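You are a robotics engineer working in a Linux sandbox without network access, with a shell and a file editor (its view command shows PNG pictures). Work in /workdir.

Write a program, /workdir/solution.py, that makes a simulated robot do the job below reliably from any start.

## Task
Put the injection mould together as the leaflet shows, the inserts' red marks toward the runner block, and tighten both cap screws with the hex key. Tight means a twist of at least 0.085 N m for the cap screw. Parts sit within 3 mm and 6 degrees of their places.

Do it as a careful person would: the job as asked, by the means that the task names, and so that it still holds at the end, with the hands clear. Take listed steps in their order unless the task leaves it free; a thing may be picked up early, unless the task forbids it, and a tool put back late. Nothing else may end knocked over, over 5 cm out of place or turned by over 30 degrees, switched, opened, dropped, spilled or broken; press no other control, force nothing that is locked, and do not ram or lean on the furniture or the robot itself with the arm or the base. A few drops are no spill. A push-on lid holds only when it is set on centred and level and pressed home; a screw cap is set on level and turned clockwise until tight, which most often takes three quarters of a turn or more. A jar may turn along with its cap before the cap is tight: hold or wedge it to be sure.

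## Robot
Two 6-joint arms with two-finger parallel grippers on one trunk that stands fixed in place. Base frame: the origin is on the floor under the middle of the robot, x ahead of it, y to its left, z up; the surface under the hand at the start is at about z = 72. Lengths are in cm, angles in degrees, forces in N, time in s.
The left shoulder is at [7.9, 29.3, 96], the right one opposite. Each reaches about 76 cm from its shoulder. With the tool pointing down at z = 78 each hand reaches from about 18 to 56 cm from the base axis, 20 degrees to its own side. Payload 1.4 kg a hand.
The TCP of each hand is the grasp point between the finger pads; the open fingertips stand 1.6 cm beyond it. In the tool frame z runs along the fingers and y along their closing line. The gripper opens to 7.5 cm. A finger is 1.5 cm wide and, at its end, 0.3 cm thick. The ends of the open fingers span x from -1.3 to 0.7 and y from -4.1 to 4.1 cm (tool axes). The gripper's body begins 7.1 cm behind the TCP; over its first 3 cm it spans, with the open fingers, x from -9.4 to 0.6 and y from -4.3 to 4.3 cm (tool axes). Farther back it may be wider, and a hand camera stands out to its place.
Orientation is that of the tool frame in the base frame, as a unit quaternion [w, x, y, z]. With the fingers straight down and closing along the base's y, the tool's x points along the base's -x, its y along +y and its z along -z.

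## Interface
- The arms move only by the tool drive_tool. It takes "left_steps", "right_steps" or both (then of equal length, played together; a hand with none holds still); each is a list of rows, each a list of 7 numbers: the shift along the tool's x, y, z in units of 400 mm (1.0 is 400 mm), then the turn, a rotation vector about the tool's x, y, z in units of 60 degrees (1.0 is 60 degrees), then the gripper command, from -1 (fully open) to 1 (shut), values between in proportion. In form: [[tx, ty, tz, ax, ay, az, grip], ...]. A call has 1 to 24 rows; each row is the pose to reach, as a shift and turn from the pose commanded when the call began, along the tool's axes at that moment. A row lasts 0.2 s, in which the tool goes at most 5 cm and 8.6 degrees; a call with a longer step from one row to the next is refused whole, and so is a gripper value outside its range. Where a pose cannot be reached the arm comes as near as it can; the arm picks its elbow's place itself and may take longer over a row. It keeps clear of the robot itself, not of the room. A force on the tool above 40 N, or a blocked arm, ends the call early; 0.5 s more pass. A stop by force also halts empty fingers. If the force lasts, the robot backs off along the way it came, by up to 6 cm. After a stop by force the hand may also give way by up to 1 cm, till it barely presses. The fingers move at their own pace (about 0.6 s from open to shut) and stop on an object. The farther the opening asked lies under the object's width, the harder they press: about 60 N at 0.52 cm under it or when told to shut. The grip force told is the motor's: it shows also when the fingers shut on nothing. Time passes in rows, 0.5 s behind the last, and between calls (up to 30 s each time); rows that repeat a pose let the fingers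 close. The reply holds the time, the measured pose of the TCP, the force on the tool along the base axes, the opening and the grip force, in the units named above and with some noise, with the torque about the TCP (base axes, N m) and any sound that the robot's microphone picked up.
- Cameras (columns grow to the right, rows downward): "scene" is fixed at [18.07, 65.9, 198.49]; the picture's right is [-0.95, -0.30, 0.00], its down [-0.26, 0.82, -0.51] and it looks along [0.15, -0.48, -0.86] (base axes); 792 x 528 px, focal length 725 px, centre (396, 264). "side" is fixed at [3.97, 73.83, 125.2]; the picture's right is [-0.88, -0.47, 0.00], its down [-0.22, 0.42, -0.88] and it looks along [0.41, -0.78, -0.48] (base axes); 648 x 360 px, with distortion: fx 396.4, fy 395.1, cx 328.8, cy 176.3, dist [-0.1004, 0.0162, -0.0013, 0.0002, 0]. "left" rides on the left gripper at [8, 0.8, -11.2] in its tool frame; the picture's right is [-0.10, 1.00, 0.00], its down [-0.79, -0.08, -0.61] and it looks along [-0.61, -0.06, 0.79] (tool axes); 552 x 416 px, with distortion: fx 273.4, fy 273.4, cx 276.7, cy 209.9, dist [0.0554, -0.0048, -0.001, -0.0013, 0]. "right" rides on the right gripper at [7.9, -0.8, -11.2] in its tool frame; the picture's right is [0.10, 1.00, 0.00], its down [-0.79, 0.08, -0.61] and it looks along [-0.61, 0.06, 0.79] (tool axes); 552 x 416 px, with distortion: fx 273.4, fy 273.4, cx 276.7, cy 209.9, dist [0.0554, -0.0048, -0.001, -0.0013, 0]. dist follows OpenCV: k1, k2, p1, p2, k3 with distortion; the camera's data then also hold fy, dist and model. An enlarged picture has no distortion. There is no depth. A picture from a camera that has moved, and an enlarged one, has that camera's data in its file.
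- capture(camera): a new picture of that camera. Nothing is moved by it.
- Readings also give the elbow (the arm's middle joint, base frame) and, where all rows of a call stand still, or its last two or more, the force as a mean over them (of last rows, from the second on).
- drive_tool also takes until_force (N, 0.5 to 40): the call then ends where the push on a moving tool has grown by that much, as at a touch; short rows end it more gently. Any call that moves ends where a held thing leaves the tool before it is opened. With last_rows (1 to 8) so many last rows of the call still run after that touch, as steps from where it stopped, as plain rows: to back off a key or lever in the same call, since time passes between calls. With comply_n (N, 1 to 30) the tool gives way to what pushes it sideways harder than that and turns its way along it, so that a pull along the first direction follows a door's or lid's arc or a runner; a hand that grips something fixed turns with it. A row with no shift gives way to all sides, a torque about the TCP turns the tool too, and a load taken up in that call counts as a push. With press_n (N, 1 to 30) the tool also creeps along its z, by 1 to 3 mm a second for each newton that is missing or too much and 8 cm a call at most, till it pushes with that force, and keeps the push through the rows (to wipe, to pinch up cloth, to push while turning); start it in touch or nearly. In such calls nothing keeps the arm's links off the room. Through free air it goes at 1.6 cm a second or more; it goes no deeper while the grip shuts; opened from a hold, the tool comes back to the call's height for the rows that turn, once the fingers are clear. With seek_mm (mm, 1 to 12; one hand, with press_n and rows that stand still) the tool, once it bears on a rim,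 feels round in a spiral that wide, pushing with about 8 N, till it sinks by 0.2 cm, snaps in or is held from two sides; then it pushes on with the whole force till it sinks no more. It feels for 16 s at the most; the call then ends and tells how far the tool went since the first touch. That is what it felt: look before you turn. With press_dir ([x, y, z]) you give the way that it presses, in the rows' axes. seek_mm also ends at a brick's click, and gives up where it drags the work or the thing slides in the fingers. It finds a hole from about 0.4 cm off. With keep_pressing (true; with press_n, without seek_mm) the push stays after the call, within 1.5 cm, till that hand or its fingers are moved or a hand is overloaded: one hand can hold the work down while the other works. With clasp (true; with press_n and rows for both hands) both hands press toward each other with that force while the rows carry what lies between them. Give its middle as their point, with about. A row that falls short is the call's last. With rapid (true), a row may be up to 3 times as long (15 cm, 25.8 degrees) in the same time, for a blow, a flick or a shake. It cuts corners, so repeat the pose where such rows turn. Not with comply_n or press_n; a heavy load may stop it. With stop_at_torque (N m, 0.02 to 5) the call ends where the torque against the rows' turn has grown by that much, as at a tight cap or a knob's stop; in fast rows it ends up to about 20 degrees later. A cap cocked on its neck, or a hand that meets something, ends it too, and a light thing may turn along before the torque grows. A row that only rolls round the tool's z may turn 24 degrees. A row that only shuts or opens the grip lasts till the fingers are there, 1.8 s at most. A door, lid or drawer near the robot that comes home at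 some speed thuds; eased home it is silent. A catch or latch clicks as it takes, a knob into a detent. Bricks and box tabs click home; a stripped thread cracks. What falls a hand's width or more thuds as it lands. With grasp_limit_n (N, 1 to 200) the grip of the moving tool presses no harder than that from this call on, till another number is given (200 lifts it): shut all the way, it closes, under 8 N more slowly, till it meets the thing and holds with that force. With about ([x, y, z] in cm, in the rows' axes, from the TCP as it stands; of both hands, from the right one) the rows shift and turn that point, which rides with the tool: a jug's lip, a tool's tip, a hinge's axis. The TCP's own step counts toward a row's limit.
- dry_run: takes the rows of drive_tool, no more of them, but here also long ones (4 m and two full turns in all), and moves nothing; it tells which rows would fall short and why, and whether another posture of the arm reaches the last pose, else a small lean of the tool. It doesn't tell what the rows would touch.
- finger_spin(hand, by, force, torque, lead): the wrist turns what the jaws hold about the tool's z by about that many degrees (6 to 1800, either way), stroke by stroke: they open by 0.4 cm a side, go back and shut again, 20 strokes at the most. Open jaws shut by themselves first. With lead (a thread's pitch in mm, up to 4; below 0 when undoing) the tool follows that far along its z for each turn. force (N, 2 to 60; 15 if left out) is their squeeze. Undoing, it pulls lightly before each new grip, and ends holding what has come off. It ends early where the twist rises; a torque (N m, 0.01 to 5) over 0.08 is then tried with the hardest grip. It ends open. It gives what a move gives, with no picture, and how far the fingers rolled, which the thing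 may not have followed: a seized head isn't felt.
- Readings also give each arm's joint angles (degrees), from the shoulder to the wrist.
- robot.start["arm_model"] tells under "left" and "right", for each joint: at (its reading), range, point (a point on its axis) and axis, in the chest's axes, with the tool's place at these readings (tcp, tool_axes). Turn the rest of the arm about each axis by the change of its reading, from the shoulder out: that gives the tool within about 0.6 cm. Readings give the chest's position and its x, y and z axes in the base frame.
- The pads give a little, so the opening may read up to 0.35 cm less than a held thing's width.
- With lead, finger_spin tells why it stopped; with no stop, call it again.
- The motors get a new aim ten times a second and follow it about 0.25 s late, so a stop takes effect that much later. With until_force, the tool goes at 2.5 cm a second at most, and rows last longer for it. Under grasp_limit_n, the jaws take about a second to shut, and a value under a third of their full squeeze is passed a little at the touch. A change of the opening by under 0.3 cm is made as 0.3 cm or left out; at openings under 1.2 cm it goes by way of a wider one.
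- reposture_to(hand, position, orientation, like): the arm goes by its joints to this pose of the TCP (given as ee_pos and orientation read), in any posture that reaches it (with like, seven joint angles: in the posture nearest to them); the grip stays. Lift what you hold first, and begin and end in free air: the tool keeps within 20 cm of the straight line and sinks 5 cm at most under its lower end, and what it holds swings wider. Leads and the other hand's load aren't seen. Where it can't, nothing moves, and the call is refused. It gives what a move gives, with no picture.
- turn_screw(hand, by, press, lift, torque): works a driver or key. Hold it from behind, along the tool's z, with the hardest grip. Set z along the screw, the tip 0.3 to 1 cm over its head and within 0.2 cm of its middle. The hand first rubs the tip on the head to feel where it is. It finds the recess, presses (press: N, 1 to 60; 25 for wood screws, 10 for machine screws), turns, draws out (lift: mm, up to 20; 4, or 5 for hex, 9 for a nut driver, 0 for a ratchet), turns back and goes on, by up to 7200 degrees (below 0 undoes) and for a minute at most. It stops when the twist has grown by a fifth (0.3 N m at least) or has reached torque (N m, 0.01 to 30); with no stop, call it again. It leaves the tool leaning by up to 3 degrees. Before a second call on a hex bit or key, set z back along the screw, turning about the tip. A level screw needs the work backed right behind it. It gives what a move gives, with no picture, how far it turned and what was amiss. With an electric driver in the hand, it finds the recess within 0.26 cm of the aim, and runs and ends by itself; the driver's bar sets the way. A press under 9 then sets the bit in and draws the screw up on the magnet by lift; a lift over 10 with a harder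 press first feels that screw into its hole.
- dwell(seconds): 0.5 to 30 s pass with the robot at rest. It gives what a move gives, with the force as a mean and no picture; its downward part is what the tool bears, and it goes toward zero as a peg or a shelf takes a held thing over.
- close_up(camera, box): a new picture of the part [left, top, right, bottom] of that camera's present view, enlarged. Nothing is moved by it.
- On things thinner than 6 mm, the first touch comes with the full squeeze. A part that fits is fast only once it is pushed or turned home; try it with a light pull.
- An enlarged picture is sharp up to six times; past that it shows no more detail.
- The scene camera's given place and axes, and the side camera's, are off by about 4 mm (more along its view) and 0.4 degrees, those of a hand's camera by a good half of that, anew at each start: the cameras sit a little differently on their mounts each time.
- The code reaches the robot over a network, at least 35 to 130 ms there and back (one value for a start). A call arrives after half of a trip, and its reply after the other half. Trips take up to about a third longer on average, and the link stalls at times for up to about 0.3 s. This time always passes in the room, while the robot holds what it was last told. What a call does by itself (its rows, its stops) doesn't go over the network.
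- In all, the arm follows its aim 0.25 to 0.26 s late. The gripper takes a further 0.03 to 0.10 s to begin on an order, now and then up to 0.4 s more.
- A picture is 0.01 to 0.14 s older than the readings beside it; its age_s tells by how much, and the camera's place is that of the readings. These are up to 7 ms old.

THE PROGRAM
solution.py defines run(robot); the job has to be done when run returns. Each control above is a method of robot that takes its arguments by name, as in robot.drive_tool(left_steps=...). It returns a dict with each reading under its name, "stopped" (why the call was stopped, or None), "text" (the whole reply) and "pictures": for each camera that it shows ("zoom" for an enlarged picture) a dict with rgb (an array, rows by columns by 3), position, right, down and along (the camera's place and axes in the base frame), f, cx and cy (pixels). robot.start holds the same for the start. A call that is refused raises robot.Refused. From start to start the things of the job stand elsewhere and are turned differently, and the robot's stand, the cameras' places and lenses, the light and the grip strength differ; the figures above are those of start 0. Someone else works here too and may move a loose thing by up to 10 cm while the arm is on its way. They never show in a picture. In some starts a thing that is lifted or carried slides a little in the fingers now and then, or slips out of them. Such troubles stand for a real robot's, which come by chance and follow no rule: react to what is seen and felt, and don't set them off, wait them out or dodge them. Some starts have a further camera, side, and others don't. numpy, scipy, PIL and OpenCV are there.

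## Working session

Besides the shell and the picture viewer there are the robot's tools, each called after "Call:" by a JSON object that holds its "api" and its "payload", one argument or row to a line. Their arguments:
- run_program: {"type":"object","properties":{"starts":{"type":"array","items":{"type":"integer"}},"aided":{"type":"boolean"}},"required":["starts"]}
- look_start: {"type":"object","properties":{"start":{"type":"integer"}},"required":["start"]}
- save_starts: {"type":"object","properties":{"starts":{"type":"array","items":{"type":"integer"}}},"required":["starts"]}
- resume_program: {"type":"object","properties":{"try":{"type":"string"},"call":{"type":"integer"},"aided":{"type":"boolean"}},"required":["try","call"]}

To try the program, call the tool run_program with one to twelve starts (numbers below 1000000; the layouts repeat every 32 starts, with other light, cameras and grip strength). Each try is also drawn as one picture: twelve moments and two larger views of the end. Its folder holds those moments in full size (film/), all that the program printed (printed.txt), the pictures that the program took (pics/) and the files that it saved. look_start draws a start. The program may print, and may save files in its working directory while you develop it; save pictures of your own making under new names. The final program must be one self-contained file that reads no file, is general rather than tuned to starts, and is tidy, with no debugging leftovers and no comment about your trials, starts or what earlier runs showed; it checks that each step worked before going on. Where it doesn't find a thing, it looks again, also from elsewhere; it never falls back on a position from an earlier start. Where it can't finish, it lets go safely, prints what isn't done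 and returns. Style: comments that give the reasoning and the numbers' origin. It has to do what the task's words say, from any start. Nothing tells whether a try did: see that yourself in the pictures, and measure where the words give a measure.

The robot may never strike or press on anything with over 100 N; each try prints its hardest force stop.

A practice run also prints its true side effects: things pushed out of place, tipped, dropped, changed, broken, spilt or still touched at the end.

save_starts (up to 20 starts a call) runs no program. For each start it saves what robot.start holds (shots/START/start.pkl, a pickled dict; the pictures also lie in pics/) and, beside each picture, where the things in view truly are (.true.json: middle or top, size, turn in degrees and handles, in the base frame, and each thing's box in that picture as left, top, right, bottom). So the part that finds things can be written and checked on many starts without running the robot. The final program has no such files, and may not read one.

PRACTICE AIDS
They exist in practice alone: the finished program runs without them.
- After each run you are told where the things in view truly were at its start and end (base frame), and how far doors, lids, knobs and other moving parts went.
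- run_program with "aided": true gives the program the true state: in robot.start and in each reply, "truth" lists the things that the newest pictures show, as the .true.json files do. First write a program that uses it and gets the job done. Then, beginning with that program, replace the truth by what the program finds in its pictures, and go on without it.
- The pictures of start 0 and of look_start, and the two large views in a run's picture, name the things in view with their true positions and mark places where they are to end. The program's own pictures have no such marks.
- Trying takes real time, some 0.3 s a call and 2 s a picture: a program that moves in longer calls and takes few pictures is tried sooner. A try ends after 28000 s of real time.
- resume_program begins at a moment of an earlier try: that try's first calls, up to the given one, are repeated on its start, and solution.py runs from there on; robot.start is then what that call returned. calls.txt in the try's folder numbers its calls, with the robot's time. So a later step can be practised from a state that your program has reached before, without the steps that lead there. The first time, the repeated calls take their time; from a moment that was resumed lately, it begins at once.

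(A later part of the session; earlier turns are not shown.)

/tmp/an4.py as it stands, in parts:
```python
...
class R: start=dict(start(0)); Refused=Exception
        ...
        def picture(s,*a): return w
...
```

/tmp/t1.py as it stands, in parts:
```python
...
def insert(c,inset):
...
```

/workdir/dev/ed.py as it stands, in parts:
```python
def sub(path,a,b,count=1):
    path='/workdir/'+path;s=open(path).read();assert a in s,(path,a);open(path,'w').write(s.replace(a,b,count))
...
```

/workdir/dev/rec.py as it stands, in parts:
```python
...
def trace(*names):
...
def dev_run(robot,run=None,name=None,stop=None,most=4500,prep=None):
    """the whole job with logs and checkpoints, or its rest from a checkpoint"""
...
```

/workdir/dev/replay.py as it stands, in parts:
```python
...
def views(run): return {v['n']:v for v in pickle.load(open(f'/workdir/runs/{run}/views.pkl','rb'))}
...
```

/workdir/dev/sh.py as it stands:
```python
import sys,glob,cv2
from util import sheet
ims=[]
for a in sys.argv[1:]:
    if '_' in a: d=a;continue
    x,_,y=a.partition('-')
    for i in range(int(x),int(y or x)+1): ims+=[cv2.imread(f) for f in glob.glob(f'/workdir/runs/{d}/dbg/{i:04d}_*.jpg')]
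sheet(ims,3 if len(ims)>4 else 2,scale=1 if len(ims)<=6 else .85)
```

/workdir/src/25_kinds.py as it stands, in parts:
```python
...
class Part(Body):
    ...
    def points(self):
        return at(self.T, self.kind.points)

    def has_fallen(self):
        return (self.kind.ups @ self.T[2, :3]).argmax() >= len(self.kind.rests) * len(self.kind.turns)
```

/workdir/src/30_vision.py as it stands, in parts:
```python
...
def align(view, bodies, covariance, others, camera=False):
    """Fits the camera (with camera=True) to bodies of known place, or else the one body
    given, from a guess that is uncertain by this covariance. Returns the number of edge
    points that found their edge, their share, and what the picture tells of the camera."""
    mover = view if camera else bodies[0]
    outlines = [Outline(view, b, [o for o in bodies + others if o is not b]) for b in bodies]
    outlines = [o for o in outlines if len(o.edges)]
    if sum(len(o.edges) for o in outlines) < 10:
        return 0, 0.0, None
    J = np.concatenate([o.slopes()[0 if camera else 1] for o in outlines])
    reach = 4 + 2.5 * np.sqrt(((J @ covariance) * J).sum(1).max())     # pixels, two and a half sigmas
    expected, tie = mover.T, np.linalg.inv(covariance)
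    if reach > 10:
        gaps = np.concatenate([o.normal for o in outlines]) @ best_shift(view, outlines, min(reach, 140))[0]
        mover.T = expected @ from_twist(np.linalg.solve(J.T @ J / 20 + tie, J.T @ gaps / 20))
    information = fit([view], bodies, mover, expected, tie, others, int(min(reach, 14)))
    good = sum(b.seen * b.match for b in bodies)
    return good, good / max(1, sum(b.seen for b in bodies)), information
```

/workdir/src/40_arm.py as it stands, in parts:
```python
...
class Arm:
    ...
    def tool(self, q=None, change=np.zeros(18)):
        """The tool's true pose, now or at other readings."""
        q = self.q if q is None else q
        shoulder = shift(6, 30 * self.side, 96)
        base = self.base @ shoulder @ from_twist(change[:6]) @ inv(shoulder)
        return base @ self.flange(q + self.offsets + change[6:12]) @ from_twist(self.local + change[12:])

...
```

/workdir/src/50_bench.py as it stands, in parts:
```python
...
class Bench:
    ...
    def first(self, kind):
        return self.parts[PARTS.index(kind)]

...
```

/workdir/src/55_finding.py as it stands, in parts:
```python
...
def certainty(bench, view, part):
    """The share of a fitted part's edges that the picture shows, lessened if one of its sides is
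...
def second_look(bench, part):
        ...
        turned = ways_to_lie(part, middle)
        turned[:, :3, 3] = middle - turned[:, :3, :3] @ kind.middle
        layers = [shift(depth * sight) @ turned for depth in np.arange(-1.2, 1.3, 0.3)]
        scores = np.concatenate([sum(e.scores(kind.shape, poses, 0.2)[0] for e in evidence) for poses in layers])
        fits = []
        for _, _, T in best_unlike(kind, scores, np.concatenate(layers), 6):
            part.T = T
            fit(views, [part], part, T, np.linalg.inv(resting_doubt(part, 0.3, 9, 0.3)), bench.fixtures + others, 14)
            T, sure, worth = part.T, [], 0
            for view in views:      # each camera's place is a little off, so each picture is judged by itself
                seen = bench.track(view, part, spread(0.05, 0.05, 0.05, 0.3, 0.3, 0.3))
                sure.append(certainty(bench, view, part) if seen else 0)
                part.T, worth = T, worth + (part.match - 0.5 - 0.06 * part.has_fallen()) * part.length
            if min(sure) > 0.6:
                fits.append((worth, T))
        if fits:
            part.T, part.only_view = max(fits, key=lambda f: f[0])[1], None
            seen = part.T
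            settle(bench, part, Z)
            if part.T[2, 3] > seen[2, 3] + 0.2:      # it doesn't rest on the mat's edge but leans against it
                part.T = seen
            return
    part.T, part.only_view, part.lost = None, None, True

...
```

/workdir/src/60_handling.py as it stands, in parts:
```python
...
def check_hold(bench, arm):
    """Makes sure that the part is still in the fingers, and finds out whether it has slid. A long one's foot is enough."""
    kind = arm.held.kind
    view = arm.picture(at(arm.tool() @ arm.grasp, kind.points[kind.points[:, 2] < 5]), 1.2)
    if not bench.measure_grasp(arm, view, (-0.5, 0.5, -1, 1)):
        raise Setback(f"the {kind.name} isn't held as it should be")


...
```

```bash
cd /workdir && cat dev/rec.py dev/replay.py; cat /tmp/an4.py
```

```text
# dev: helpers for experiments on the robot
from lib import *
import lib,os,types
def truth_origin(robot):
    b=[t for t in robot.start['truth'] if t['name']=='brass sprue pin'][0]['centre'];return np.array([b[0]-2,b[1]-25.1,72.8])
from t_plan import truth_parts,KINDS
_log=open('log.txt','w',buffering=1) if '/runs/' in os.getcwd() else sys.stdout
def log(*a): print(*a,file=_log)
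EVENTS=[];SEEN=set()
def _print(*a):
    if a and isinstance(a[0],Exception) and not isinstance(a[0],Setback): a=(crash(),)
    log('PRINT',*a);EVENTS.append(' '.join(map(str,a)))
lib.print=_print
class Counted:
    """robot proxy: counts calls"""
    def __init__(s,robot,n=0): s.r=robot;s.n=n;s.start=robot.start;s.Refused=robot.Refused;s.time=0;s.most=1e9
    def __getattr__(s,name):
        f=getattr(s.r,name)
        def g(**k):
            assert s.n<s.most,'call limit'
            r=f(**k);s.n+=1;s.time=r.get('time',s.time);s.last=r
            if r.get('stopped'): log('    STOP',name,r['stopped'])
            odd=[l for l in r.get('text','').split('\n') if l and not l.startswith(('time','left_','right_','chest')) and 'of its own' not in l]
            odd=[l for l in odd if l[:25] not in SEEN or any(w in l.lower() for w in('crack','thud','click','hear','sound'))]
            for l in odd: SEEN.add(l[:25]);log('    TEXT',s.n,l[:200])
            return r
        return g
_n=[0];VIEWS=[];MOVES=[]
def snap(view,tag,extra=(),**meta):
    os.makedirs('dbg',exist_ok=True);_n[0]+=1
    im=draw(view,list(getattr(view,'outlines',[]))+list(extra));cv2.putText(im,f'{_n[0]} {tag}',(4,im.shape[0]-6),0,.45,(0,255,0),1,cv2.LINE_AA)
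    cv2.imwrite(f'dbg/{_n[0]:04d}_{tag.split()[0]}.jpg',im)
    if meta: VIEWS.append(dict(n=_n[0],T=view.T,call=getattr(view,'call',None),hiders=[h.T for h in view.hiders],**meta))
def _patch():
    look,track,jerk,follow,picture=Bench.look,Bench.track,Arm.jerk,Arm.follow,Arm.picture
    def picture2(arm,*a,**k):
        v=picture(arm,*a,**k);v.call=arm.robot.n;v.opening=arm.opening;v.arm=arm.name;return v
    def look2(b,arm,*a,**k):
        p=arm.tool()@shift(0,0,2);v=look(b,arm,*a,**k);v.look_outlines=getattr(v,'outlines',[]);v.outlines=[]
        n=sum(len(o.uv) for o in v.look_outlines);g=sum(o.good.sum() for o in v.look_outlines if hasattr(o,'good'))
        if not a: snap(v,f'look {v.located}',v.look_outlines,kind=None,ok=v.located,opening=arm.opening)
        log(f'  look {"" if a else "#%d"%_n[0]} {arm.name} t={b.robot.time} ok={v.located} {g}/{n}',twist(inv(p)@arm.tool()@shift(0,0,2)))
        return v
    def track2(b,view,part,doubt,*a,**k):
        T=part.T;ok=track(b,view,part,doubt,*a,**k);d=twist(inv(T)@part.T)
        snap(view,f'track {part.kind.name} {ok} {part.match:.2f}',getattr(view,'look_outlines',[]),kind=part.kind.name,P=part.T,ok=ok,match=part.match,opening=getattr(view,'opening',0),held=any(a.held is part for a in b.arms))
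        log(f'  track #{_n[0]} {part.kind.name} {ok} {part.match:.2f}/{part.seen}',d);return ok
    def jerk2(a,change):
        q=a.q;jerk(a,change);log('    jerk',change[-3:],'->',a.q-q)
    def follow2(a,path,**k):
        q=a.q;ff=np.sign(np.array(list(path))[-1]-q)*a.friction();r=follow(a,path,**k);path=np.array(list(path));t=a.tool(path[-1])
        MOVES.append((a.name,a.held.kind.name if a.held else None,q,path,a.q,0,ff-a.sag(a.q)))
        log('    follow',len(path),path[-1]-q,'err',a.q-path[-1],'tip',(a.tool()[:3,3]-t[:3,3]));return r
    Bench.look,Bench.track,Arm.jerk,Arm.follow,Arm.picture=look2,track2,jerk2,follow2,picture2
_patch()
def finish():
    pickle.dump(MOVES,open('moves.pkl','wb'));pickle.dump(VIEWS,open('views.pkl','wb'))
def aided_bench(robot):
    O=truth_origin(robot);b=Bench(Counted(robot))
    for a in b.arms: a.base=shift(-O)
    b.parts=truth_parts(robot.start['truth'],O)
    for p in b.parts:
        if p.kind is BRASS: p.T=shift(2,25.1,.4)
        if p.kind is PILLAR: p.T=shift(*min(PILLAR_RACK_HOLES,key=lambda h:abs(h[1]-p.T[1,3])),.4)
        if p.kind is BUSH: p.T=shift(-7.5,-30.5,1.17)
    for a in b.arms: b.park(a)
    for a in b.arms: log('mount',b.measure_mount(a),twist(a.mount));b.look(a)
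    b.O=O;return b,O
def checkpoint(b,name):
    """state without robot, kinds by name"""
    arms=[{k:(b.parts.index(v) if k=='held' and v is not None else v) for k,v in a.__dict__.items() if k!='robot'} for a in b.arms]
    parts=[{**{k:v for k,v in p.__dict__.items() if k not in('shape','kind','only_view')},'kind':p.kind.name} for p in b.parts]
    pickle.dump(dict(arms=arms,parts=parts,n=b.robot.n,O=getattr(b,'O',None)),open(f'cp_{name}.pkl','wb'));log('CHECKPOINT',name,'call',b.robot.n)
def restore(robot,run,name,strict=True):
    d=pickle.load(open(f'/workdir/runs/{run}/cp_{name}.pkl','rb'));c=Counted(robot,d['n']);c.start=start(0);b=Bench(c);b.O=d['O']
    kinds={k.name:k for k in lib.__dict__.values() if isinstance(k,Kind)}
    b.parts=[]
    for p in d['parts']:
        q=Part(kinds[p.pop('kind')]);q.__dict__.update(p);b.parts.append(q)
    for a,s in zip(b.arms,d['arms']):
        a.__dict__.update(s)
        if a.held is not None: a.held=b.parts[a.held]
        if '/runs/' in os.getcwd():
            q=a.q;a.read(robot.start);a.aim=a.aim if strict else None;assert not strict or np.abs(a.q-q).max()<3,('replay differs',a.q-q)
    c.time=robot.start['time']
    return b
def trace(*names):
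    for n in names:
        def w(fn,n):
            def g(*a,**k):
                log('>',n,*[x.kind.name for x in a if isinstance(x,Part)]);r=fn(*a,**k)
                arm=[x for x in a if isinstance(x,Arm)]
                if arm and arm[0].held is not None: T=arm[0].tool()@arm[0].grasp;log('<',n,T[:3,3],rotvec(swing(Z,T[:3,2]))[:2],round(heading(T[:3,0]),1),arm[0].reply[arm[0].name+'_force'],'t',arm[0].reply['time'])
                return r
            return g
        f=w(getattr(lib,n),n);setattr(lib,n,f);globals()[n]=f
_cert=lib.certainty
def _cert2(b,v,p):
    c=_cert(b,v,p);log(f'    certainty {p.kind.name} {c:.2f} match {p.match:.2f}',p.middle());return c
lib.certainty=_cert2
def compare(b,i):
    """found parts against the saved truth of this layout"""
    O=origin(i%32)+[0,0,72.8];out=[]
    for p in b.lying_about():
        tr=[t for t in truth(i%32) if t['name']==p.kind.name and 'centre' in t]
        if not tr or p.kind is KEY: continue
        t=min(tr,key=lambda t:norm(np.array(t['centre'])-O-p.middle()));d=p.middle()-(np.array(t['centre'])-O);tilt=angle_between(Z,p.T[:3,2])
        if p.kind.round and p.kind not in(SCREW,BUSH,RING): tilt=min(tilt,180-tilt);t['tilt']=min(t['tilt'],180-t['tilt'])
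        yaw=wrap(heading(p.T[:3,0])-t['yaw']) if p.kind is INSERT else 0
        log('PART',p.kind.name,p.middle(),d,round(tilt),t['tilt'],round(yaw))
        if norm(d)>.6 or abs(tilt-t['tilt'])>8 or abs(yaw)>8: out.append(f"{p.kind.name} off {d} tilt {tilt:.0f}/{t['tilt']} yaw {yaw:.0f}")
    return out
def start_number():
    return int(os.getcwd().split('start')[-1].split('_')[0])
def crash():
    import traceback;t=traceback.format_exc();log(t);return 'CRASH '+' | '.join(l.strip() for l in t.splitlines()[-4:] if '^^' not in l)
def limit(b,n): b.robot.most=b.robot.n+n

def dev_run(robot,run=None,name=None,stop=None,most=4500,prep=None):
    """the whole job with logs and checkpoints, or its rest from a checkpoint"""
    b=restore(robot,run,name,prep is None) if run else Bench(Counted(robot));limit(b,most);out=''
    if prep: prep(b)
    if 'truth' in robot.start and not run: b.O=truth_origin(robot)
    def wrapped(k,step):
        def f():
            log('=== STEP',k,step[0],'t',b.robot.time,'call',b.robot.n,'cpu',round(time.process_time()));step[1]()
            if k==0: EVENTS.extend(compare(b,start_number()))
            checkpoint(b,str(k))
        return step[0],f,step[2]
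    steps=[wrapped(k,s) for k,s in enumerate(work_plan(b))][int(name)+1 if run else 0:stop]
    try: work_through(b,steps)
    except Exception: out=crash()
    finally: finish();log('END t',b.robot.time,'cpu',time.process_time());print(out,[e[:70] for e in EVENTS[:8]+EVENTS[8:][-2:]],len(EVENTS))
_pm=lib.plan_moves
def _pm2(b,p,*a):
    m=_pm(b,p,*a);log('PLAN',p.kind.name,p.middle(),None if m is None else [(x.arm.name,p.kind.grasps.index(x.grasp),round(angle_between(-Z,(x.begin@x.approach)[:3,2])),x.opening,x.end[:3,3],'skew' if not np.allclose(x.approach,x.grasp.G) else '') for x in m]);return m
lib.plan_moves=_pm2
def _tr(r): return [(t['centre'],t['yaw']) for t in r.get('truth',[]) if t['name']=='cap screw']
_kt,_li=lib.key_thickness,lib.look_into
def _kt2(b,a):
    w=_kt(b,a);T=a.held.T;log('KEY',round(heading(T[:3,0]),1),T[:3,3],'open',a.opening,'w %.3f'%w,(a.aim-a.q)[3:],_tr(b.robot.last));return w
def _li2(b,a,s,t):
    f=_li(b,a,s,t);log('FLATS',s.T[:3,3],f,_tr(b.robot.last));return f
lib.key_thickness,lib.look_into=_kt2,_li2
from lib import *
from util import loadpic
import functools
@functools.lru_cache(None)
def _files(run):
    calls=[int(l.split()[0]) for l in open(f'/workdir/runs/{run}/calls.txt') if 'capture' in l or 'close_up' in l]
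    fs=sorted([f for f in glob.glob(f'/workdir/runs/{run}/pics/*.png') if '/000_' not in f],key=lambda f:int(f.split('/')[-1].split('_')[0]))
    return dict(zip(calls,fs))
def views(run): return {v['n']:v for v in pickle.load(open(f'/workdir/runs/{run}/views.pkl','rb'))}
def view_of(run,v):
    w=View(loadpic(_files(run)[v['call']]),v['T']);w.hiders=[Body(hand_shape(round(v['opening'],1)),v['hiders'][0],margin=.12)];return w
fix=[Body(s(),np.eye(4)) for s in (mat_shape,racks_shape,bolster_shape)];fix[0].margin=-.15
KINDS={k.name:k for k in PARTS}
from replay import *
import rec
run='041_start5';V=views(run)
class R: start=dict(start(0)); Refused=Exception
b=rec.restore(R(),run,'19');key=b.first(KEY)
Bench.track=Bench.track.__closure__[[c.cell_contents.__name__ for c in Bench.track.__closure__].index('track')].cell_contents
calls={}
for n,v in V.items():
    if n>1472 and v['kind']=='hex key' and v['ok'] and v['match']>.7: calls.setdefault(v['call'],v)
IM=[]
for c,v in list(calls.items())[:8]:
    class A:
        def picture(s,*a): return w
    w=view_of(run,v);key.T=None;key.lost=True;t=time.time()
    r=identify(b,A(),at(v['P'],KEY.points),.76)
    print(v['n'],r,None if key.T is None else (key.middle(),key.T[2,:3],key.has_fallen()),round(time.time()-t,1))
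    if key.T is not None: o=Outline(w,key,[]);o.search(4);o.judge()
    IM.append(draw(w,[o] if key.T is not None else []))
sheet(IM,4,scale=.75)
```

```bash
cd /workdir && grep -v -e certainty -e 'follow' runs/042_start5/log.txt | grep -v -e ' look ' | cut -c1-200 | grep -n -e PLAN -e PRINT -e '^>' | head -70; ./p - <<'E'
from replay import *
V=views('042_start5')
for n in (3,4,12,13,52,53,60,61,77,79,80,90):
    v=V[n];P=v['P'];print(n,round(v['match'],2),at(P,KEY.middle),P[:3,2],P[:3,0],v['T'][:3,3])
print(KEY.middle)
for g in WORKING_GRASPS[:1]:
    p=at(inv(g.G),KEY.points);print(p[KEY.points[:,2]<5][:,0].min(), KEY.points[p[:,0]>-.3][:,2].max())
E
```

```text
2:> search
14:> second_look hex key
76:> second_look hex key
89:PLAN hex key [  1.34 -30.52   2.38] [('right', 19, 29, (2.34, 1.74), array([ -0.67, -24.23,   1.57]), 'skew')]
90:> take hex key
95:PRINT the fingers didn't close on the hex key
96:> recover hex key
117:> search
118:> second_look hex key
155:PLAN hex key [ -0.71 -30.12   1.65] [('right', 2, 44, (2.34, 2.34), array([-6.99, 15.31,  0.27]), ''), ('right', 5, 18, (2.34, 2.34), array([ -0.67, -24.23,   1.57]), '')]
156:> take hex key
170:> lay_down
173:PRINT the hex key didn't stay as it was laid
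174:> recover hex key
201:> search
202:> second_look hex key
216:PLAN hex key [-11.85  14.03  -0.07] [('left', 4, 10, (1.24, 2.34), array([-5.68, 22.99,  0.27]), ''), ('right', 6, 35, (2.34, 2.34), array([ -0.67, -24.23,   1.57]), '')]
217:> take hex key
235:PRINT the hex key isn't held as it should be
236:> recover hex key
237:> put_aside
238:> lay_down
245:PRINT the hex key isn't held as it should be
254:> search
255:> second_look hex key
268:PLAN hex key [-8.82 32.42  0.27] [('left', 3, 18, (2.34, 2.34), array([-5.68, 22.99,  0.27]), ''), ('right', 6, 35, (2.34, 2.34), array([ -0.67, -24.23,   1.57]), '')]
269:> take hex key
287:PRINT the hex key isn't held as it should be
288:> recover hex key
289:> put_aside
290:> lay_down
297:PRINT the hex key isn't held as it should be
311:> search
312:> second_look hex key
325:PLAN hex key [-12.39  12.43   0.35] [('right', 4, 2, (2.34, 2.34), array([-11.  ,  17.63,   0.27]), ''), ('right', 6, 35, (2.34, 2.34), array([ -0.67, -24.23,   1.57]), '')]
326:> take hex key
342:PRINT the hex key isn't held as it should be
343:> recover hex key
344:> put_aside
345:> lay_down
352:PRINT the hex key isn't held as it should be
382:> search
383:> second_look hex key
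396:PLAN hex key [-10.1   11.35   0.07] [('right', 3, 18, (1.74, 2.34), array([-11.  ,  17.63,   0.27]), ''), ('right', 6, 35, (2.34, 2.34), array([ -0.67, -24.23,   1.57]), '')]
397:> take hex key
415:PRINT the hex key isn't held as it should be
416:> recover hex key
417:> put_aside
418:> lay_down
425:PRINT the hex key isn't held as it should be
438:> search
439:> second_look hex key
452:PLAN hex key [-10.79  11.39   0.27] [('right', 5, 18, (2.34, 2.34), array([-11.  ,  17.63,   0.27]), ''), ('right', 6, 35, (2.34, 2.34), array([ -0.67, -24.23,   1.57]), '')]
453:> take hex key
478:PRINT the hex key isn't held as it should be
479:> recover hex key
480:> put_aside
481:> lay_down
488:PRINT the hex key isn't held as it should be
505:> search
506:> second_look hex key
579:> second_look hex key
592:PLAN hex key [-10.16  11.72  -0.29] [('right', 1, 45, (1.24, 2.34), array([-11.  ,  17.63,   0.27]), ''), ('right', 6, 35, (2.34, 2.34), array([ -0.67, -24.23,   1.57]), '')]
593:> take hex key
610:> lay_down
613:PLAN hex key [-9.53 12.63  0.21] [('right', 6, 36, (2.34, 2.34), array([ -0.67, -24.23,   1.57]), '')]
614:> take hex key
625:PRINT the fingers didn't close on the hex key
626:> recover hex key
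642:> search
3 0.99 [  1.36 -30.52   0.9 ] [-0.02 -1.    0.  ] [ 0.89 -0.02 -0.46] [ -6.89 -18.33  25.04]
4 0.99 [  1.28 -30.4    1.15] [-0.01 -1.   -0.02] [ 0.89 -0.   -0.46] [ -6.89 -18.33  25.04]
12 0.99 [  1.4  -30.62   0.69] [-0.02 -1.    0.02] [ 0.88 -0.03 -0.47] [ -6.89 -18.33  25.04]
13 0.86 [  1.45 -30.47   0.78] [-0.02 -1.    0.02] [ 0.88 -0.03 -0.47] [ -9.71 -42.25  21.29]
52 0.92 [  1.41 -30.5    0.93] [-0.01 -1.   -0.01] [ 0.89 -0.   -0.45] [-16.   -20.99  25.05]
53 0.92 [  1.21 -30.39   1.21] [ 0.   -1.   -0.03] [ 0.89  0.02 -0.45] [-16.   -20.99  25.05]
60 0.95 [  2.33 -31.05   0.95] [-0.   -1.   -0.01] [ 0.92 -0.01  0.4 ] [-16.   -20.99  25.05]
61 0.93 [  1.4  -30.49   2.29] [-0.01 -1.   -0.01] [ 0.92 -0.01  0.39] [-16.   -20.99  25.05]
77 0.8 [  1.67 -30.49   1.48] [-0.05 -1.    0.04] [ 1.   -0.05  0.  ] [-16.   -20.99  25.05]
79 0.89 [  1.34 -30.52   2.42] [-0.02 -1.    0.01] [ 0.87 -0.01  0.49] [-16.   -20.99  25.05]
80 0.87 [  1.34 -30.52   2.43] [-0.02 -1.    0.01] [ 0.87 -0.01  0.49] [  0.68 -36.91  27.8 ]
90 0.77 [  1.42 -30.12   2.24] [-0.06 -0.99  0.13] [0.86 0.02 0.51] [ -5.23 -31.82  19.57]
[1.54 0.   4.76]
0.6304892393088211 5.017931034482759
```

```bash
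cd /workdir && grep -A1 -e 'track #12 ' -e 'track #13 ' -e 'track #26 ' -e 'track #39 ' -e 'track #79 ' -e 'track #80 ' -e 'track #53 ' -e 'track #61 ' runs/042_start5/log.txt | cut -c1-150; ./p dev/sh.py 042_start5 4 12 13 26 39 53 61 79 80
```

```text
  track #12 hex key True 0.99/171 [-0.01  0.   -0.01 -0.03 -0.01 -0.04]
    certainty hex key 0.90 match 0.99 [  1.4  -30.62   0.69]
  track #13 hex key True 0.86/191 [-0.    0.11 -0.15 -0.02 -0.08 -0.07]
    certainty hex key 0.40 match 0.86 [  1.45 -30.47   0.78]
--
  track #26 hex key True 0.85/189 [-0.    0.11 -0.16 -0.02 -0.07 -0.12]
    certainty hex key 0.40 match 0.85 [  1.46 -30.47   0.78]
--
  track #39 hex key True 0.87/191 [-0.02  0.11 -0.15  0.01 -0.03  0.1 ]
    certainty hex key 0.54 match 0.87 [  1.43 -30.47   0.81]
--
  track #53 hex key True 0.92/236 [-0.08  0.06  0.05  0.56  1.03 -0.19]
    certainty hex key 0.92 match 0.92 [  1.21 -30.39   1.21]
--
  track #61 hex key True 0.93/226 [ 0.06  0.01  0.   -0.15 -0.01 -0.32]
    certainty hex key 0.90 match 0.93 [  1.4  -30.49   2.29]
--
  track #79 hex key True 0.89/189 [-0.    0.   -0.01 -0.01  0.01  0.  ]
    certainty hex key 0.89 match 0.89 [  1.34 -30.52   2.42]
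  track #80 hex key True 0.87/194 [ 0.01  0.01 -0.01  0.11 -0.08  0.01]
    certainty hex key 0.62 match 0.87 [  1.34 -30.52   2.43]
```

View /tmp/a.png

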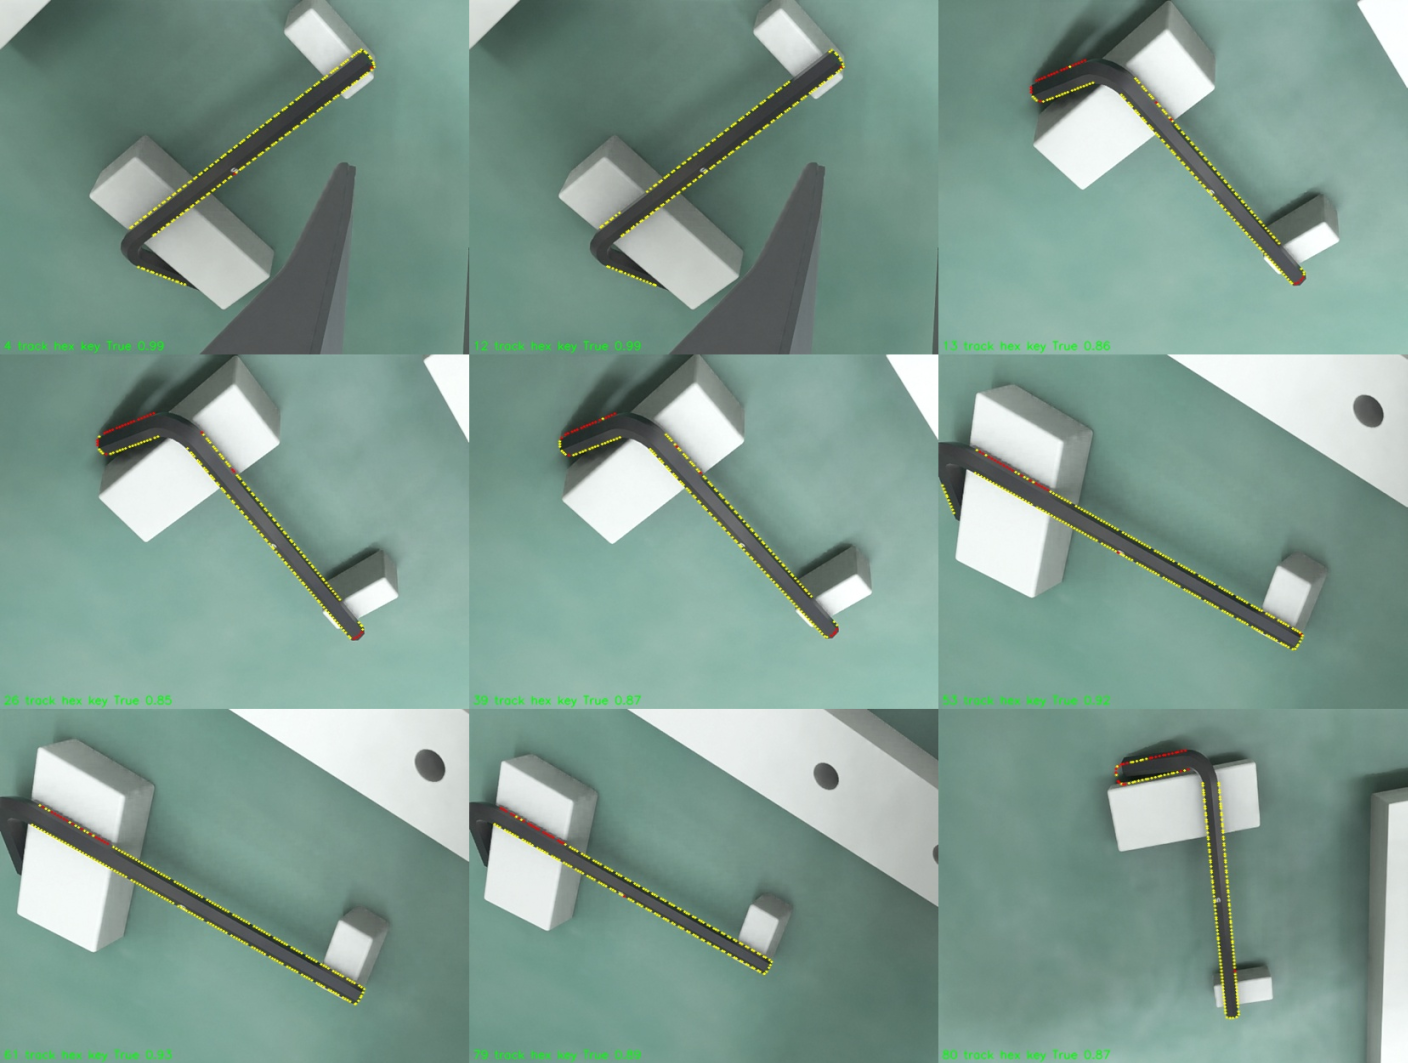

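```bash
cd /workdir && cp -r src /tmp/src_backup_0815 && ./p - <<'E'
from ed import *
sub('src/60_handling.py','''    """Makes sure that the part is still in the fingers, and finds out whether it has slid. A long one's foot is enough."""
    kind = arm.held.kind
    view = arm.picture(at(arm.tool() @ arm.grasp, kind.points[kind.points[:, 2] < 5]), 1.2)
''','''    """Makes sure that the part is still in the fingers, and finds out whether it has slid."""
    kind = arm.held.kind
    points = at(arm.grasp, kind.points)
    if kind is KEY:      # its end on the camera's side is enough; the fingers hide the other one
        points = points[points[:, 0] > -0.3]
    view = arm.picture(at(arm.tool(), points), 1.2)
''')
sub('src/30_vision.py','''    if sum(len(o.edges) for o in outlines) < 10:
        return 0, 0.0, None
''','''    if sum(len(o.edges) for o in outlines) < 10:
        for body in bodies:
            body.seen, body.match, body.length = 0, 0.0, 0.0
        return 0, 0.0, None
''')
sub('src/55_finding.py','''                sure.append(certainty(bench, view, part) if seen else 0)
                part.T, worth = T, worth + (part.match - 0.5 - 0.06 * part.has_fallen()) * part.length
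            if min(sure) > 0.6:
''','''                sure.append(certainty(bench, view, part) if seen else 0)
                matches.append(part.match)
                part.T, worth = T, worth + (part.match - 0.5 - 0.06 * part.has_fallen()) * part.length
            if min(sure) > 0.6 or min(sure) > 0 and max(sure) > 0.8 and min(matches) > 0.8:
''')
sub('src/55_finding.py','''            T, sure, worth = part.T, [], 0
''','''            T, sure, matches, worth = part.T, [], [], 0
''')
E
cat > solution.py <<'E'
import sys
sys.path.insert(0,'/workdir/dev')
import rec
rec.trace('take','lay_down','seat','line_up','try_rim','press_down','recover','search','second_look','put_aside','seen_in_mould','twirl','work_key')
def prep(b):
    k=b.first(rec.KEY);k.T=None;k.lost=True
def run(robot): rec.dev_run(robot,'041_start5','19',most=900,prep=prep)
E
```

```text
(no output)
```

Call:
{"api": "resume_program", "payload": {
  "try": "041_start5",
  "call": 1629,
  "aided": true
}}

```text
start 5: the program ran to its end; ended at 2307 s after 119 calls; force stops 0; side effects: none; picture: runs/043_start5/film.png
truly, at the start (base frame, cm): guide pillar middle [54.0, 14.5, 76.0], turned -90.0 degrees; guide pillar middle [54.0, 10.0, 76.0], turned -90.0 degrees; guide pillar middle [54.0, 5.5, 76.0], turned -90.0 degrees; guide pillar middle [54.0, 1.0, 76.0], turned -90.0 degrees; brass sprue pin middle [46.5, 0.6, 74.9], turned -90.0 degrees; runner block middle [61.2, 4.4, 74.0], turned -175.0 degrees; cavity insert middle [44.8, 25.7, 73.2], turned -156.0 degrees; cavity insert middle [38.7, -3.1, 74.0], turned 173.0 degrees; core pin middle [30.1, 18.1, 74.1], turned 93.0 degrees; core pin middle [60.9, -10.7, 74.1], turned 80.0 degrees; core pin middle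 [50.5, 12.9, 73.2], turned 98.0 degrees; core pin middle [60.8, -20.1, 74.1], turned -66.0 degrees; mould plate middle [56.4, -48.3, 73.5], turned -88.0 degrees; sprue bush middle [37.0, -55.0, 75.4], turned -90.0 degrees; locating ring middle [31.1, -44.1, 73.3], turned 102.0 degrees; cap screw middle [35.5, -39.4, 73.2], turned 171.0 degrees
truly, at the end (base frame, cm): guide pillar middle [43.0, -33.5, 76.2], turned 105.0 degrees; guide pillar middle [46.2, -15.5, 76.2], turned -140.0 degrees; guide pillar middle [43.0, -15.5, 76.2], turned -105.0 degrees; guide pillar middle [46.2, -33.5, 76.2], turned -121.0 degrees; runner block middle [44.6, -24.5, 75.6], turned 90.0 degrees; cavity insert middle [44.6, -20.9, 75.6], turned 90.0 degrees; cavity insert middle [44.6, -28.1, 75.6], turned -90.0 degrees; core pin middle [43.8, -28.8, 76.7], turned 71.0 degrees; core pin middle [43.8, -20.2, 76.7], turned 118.0 degrees; core pin middle [45.5, -20.2, 76.7], turned 20.0 degrees; mould plate middle [44.6, -24.4, 77.5], turned -90.0 degrees; sprue bush middle [44.5, -24.4, 78.2], turned -14.0 degrees; locating ring middle [44.6, -24.4, 78.7], turned -135.0 degrees; cap screw middle [44.6, -17.5, 76.9], turned 125.0 degrees; cap screw middle [44.6, -31.5, 76.9], turned 63.0 degrees; hex key middle [45.4, -53.5, 74.4], turned -89.0 degrees
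 ['The mould is together, and both cap screws are tight.'] 1
```

```bash
cd /workdir && cat > solution.py <<'E'
import sys
sys.path.insert(0,'/workdir/dev')
import rec
rec.trace('take','lay_down','seat','line_up','try_rim','press_down','recover','search','second_look','put_aside','seen_in_mould','twirl','work_key')
def run(robot): rec.dev_run(robot,most=2900)
E
df -h /workdir | tail -1; du -sh runs
```

```text
/dev/vda        252G   16G   66G  19% /
14G	runs
```

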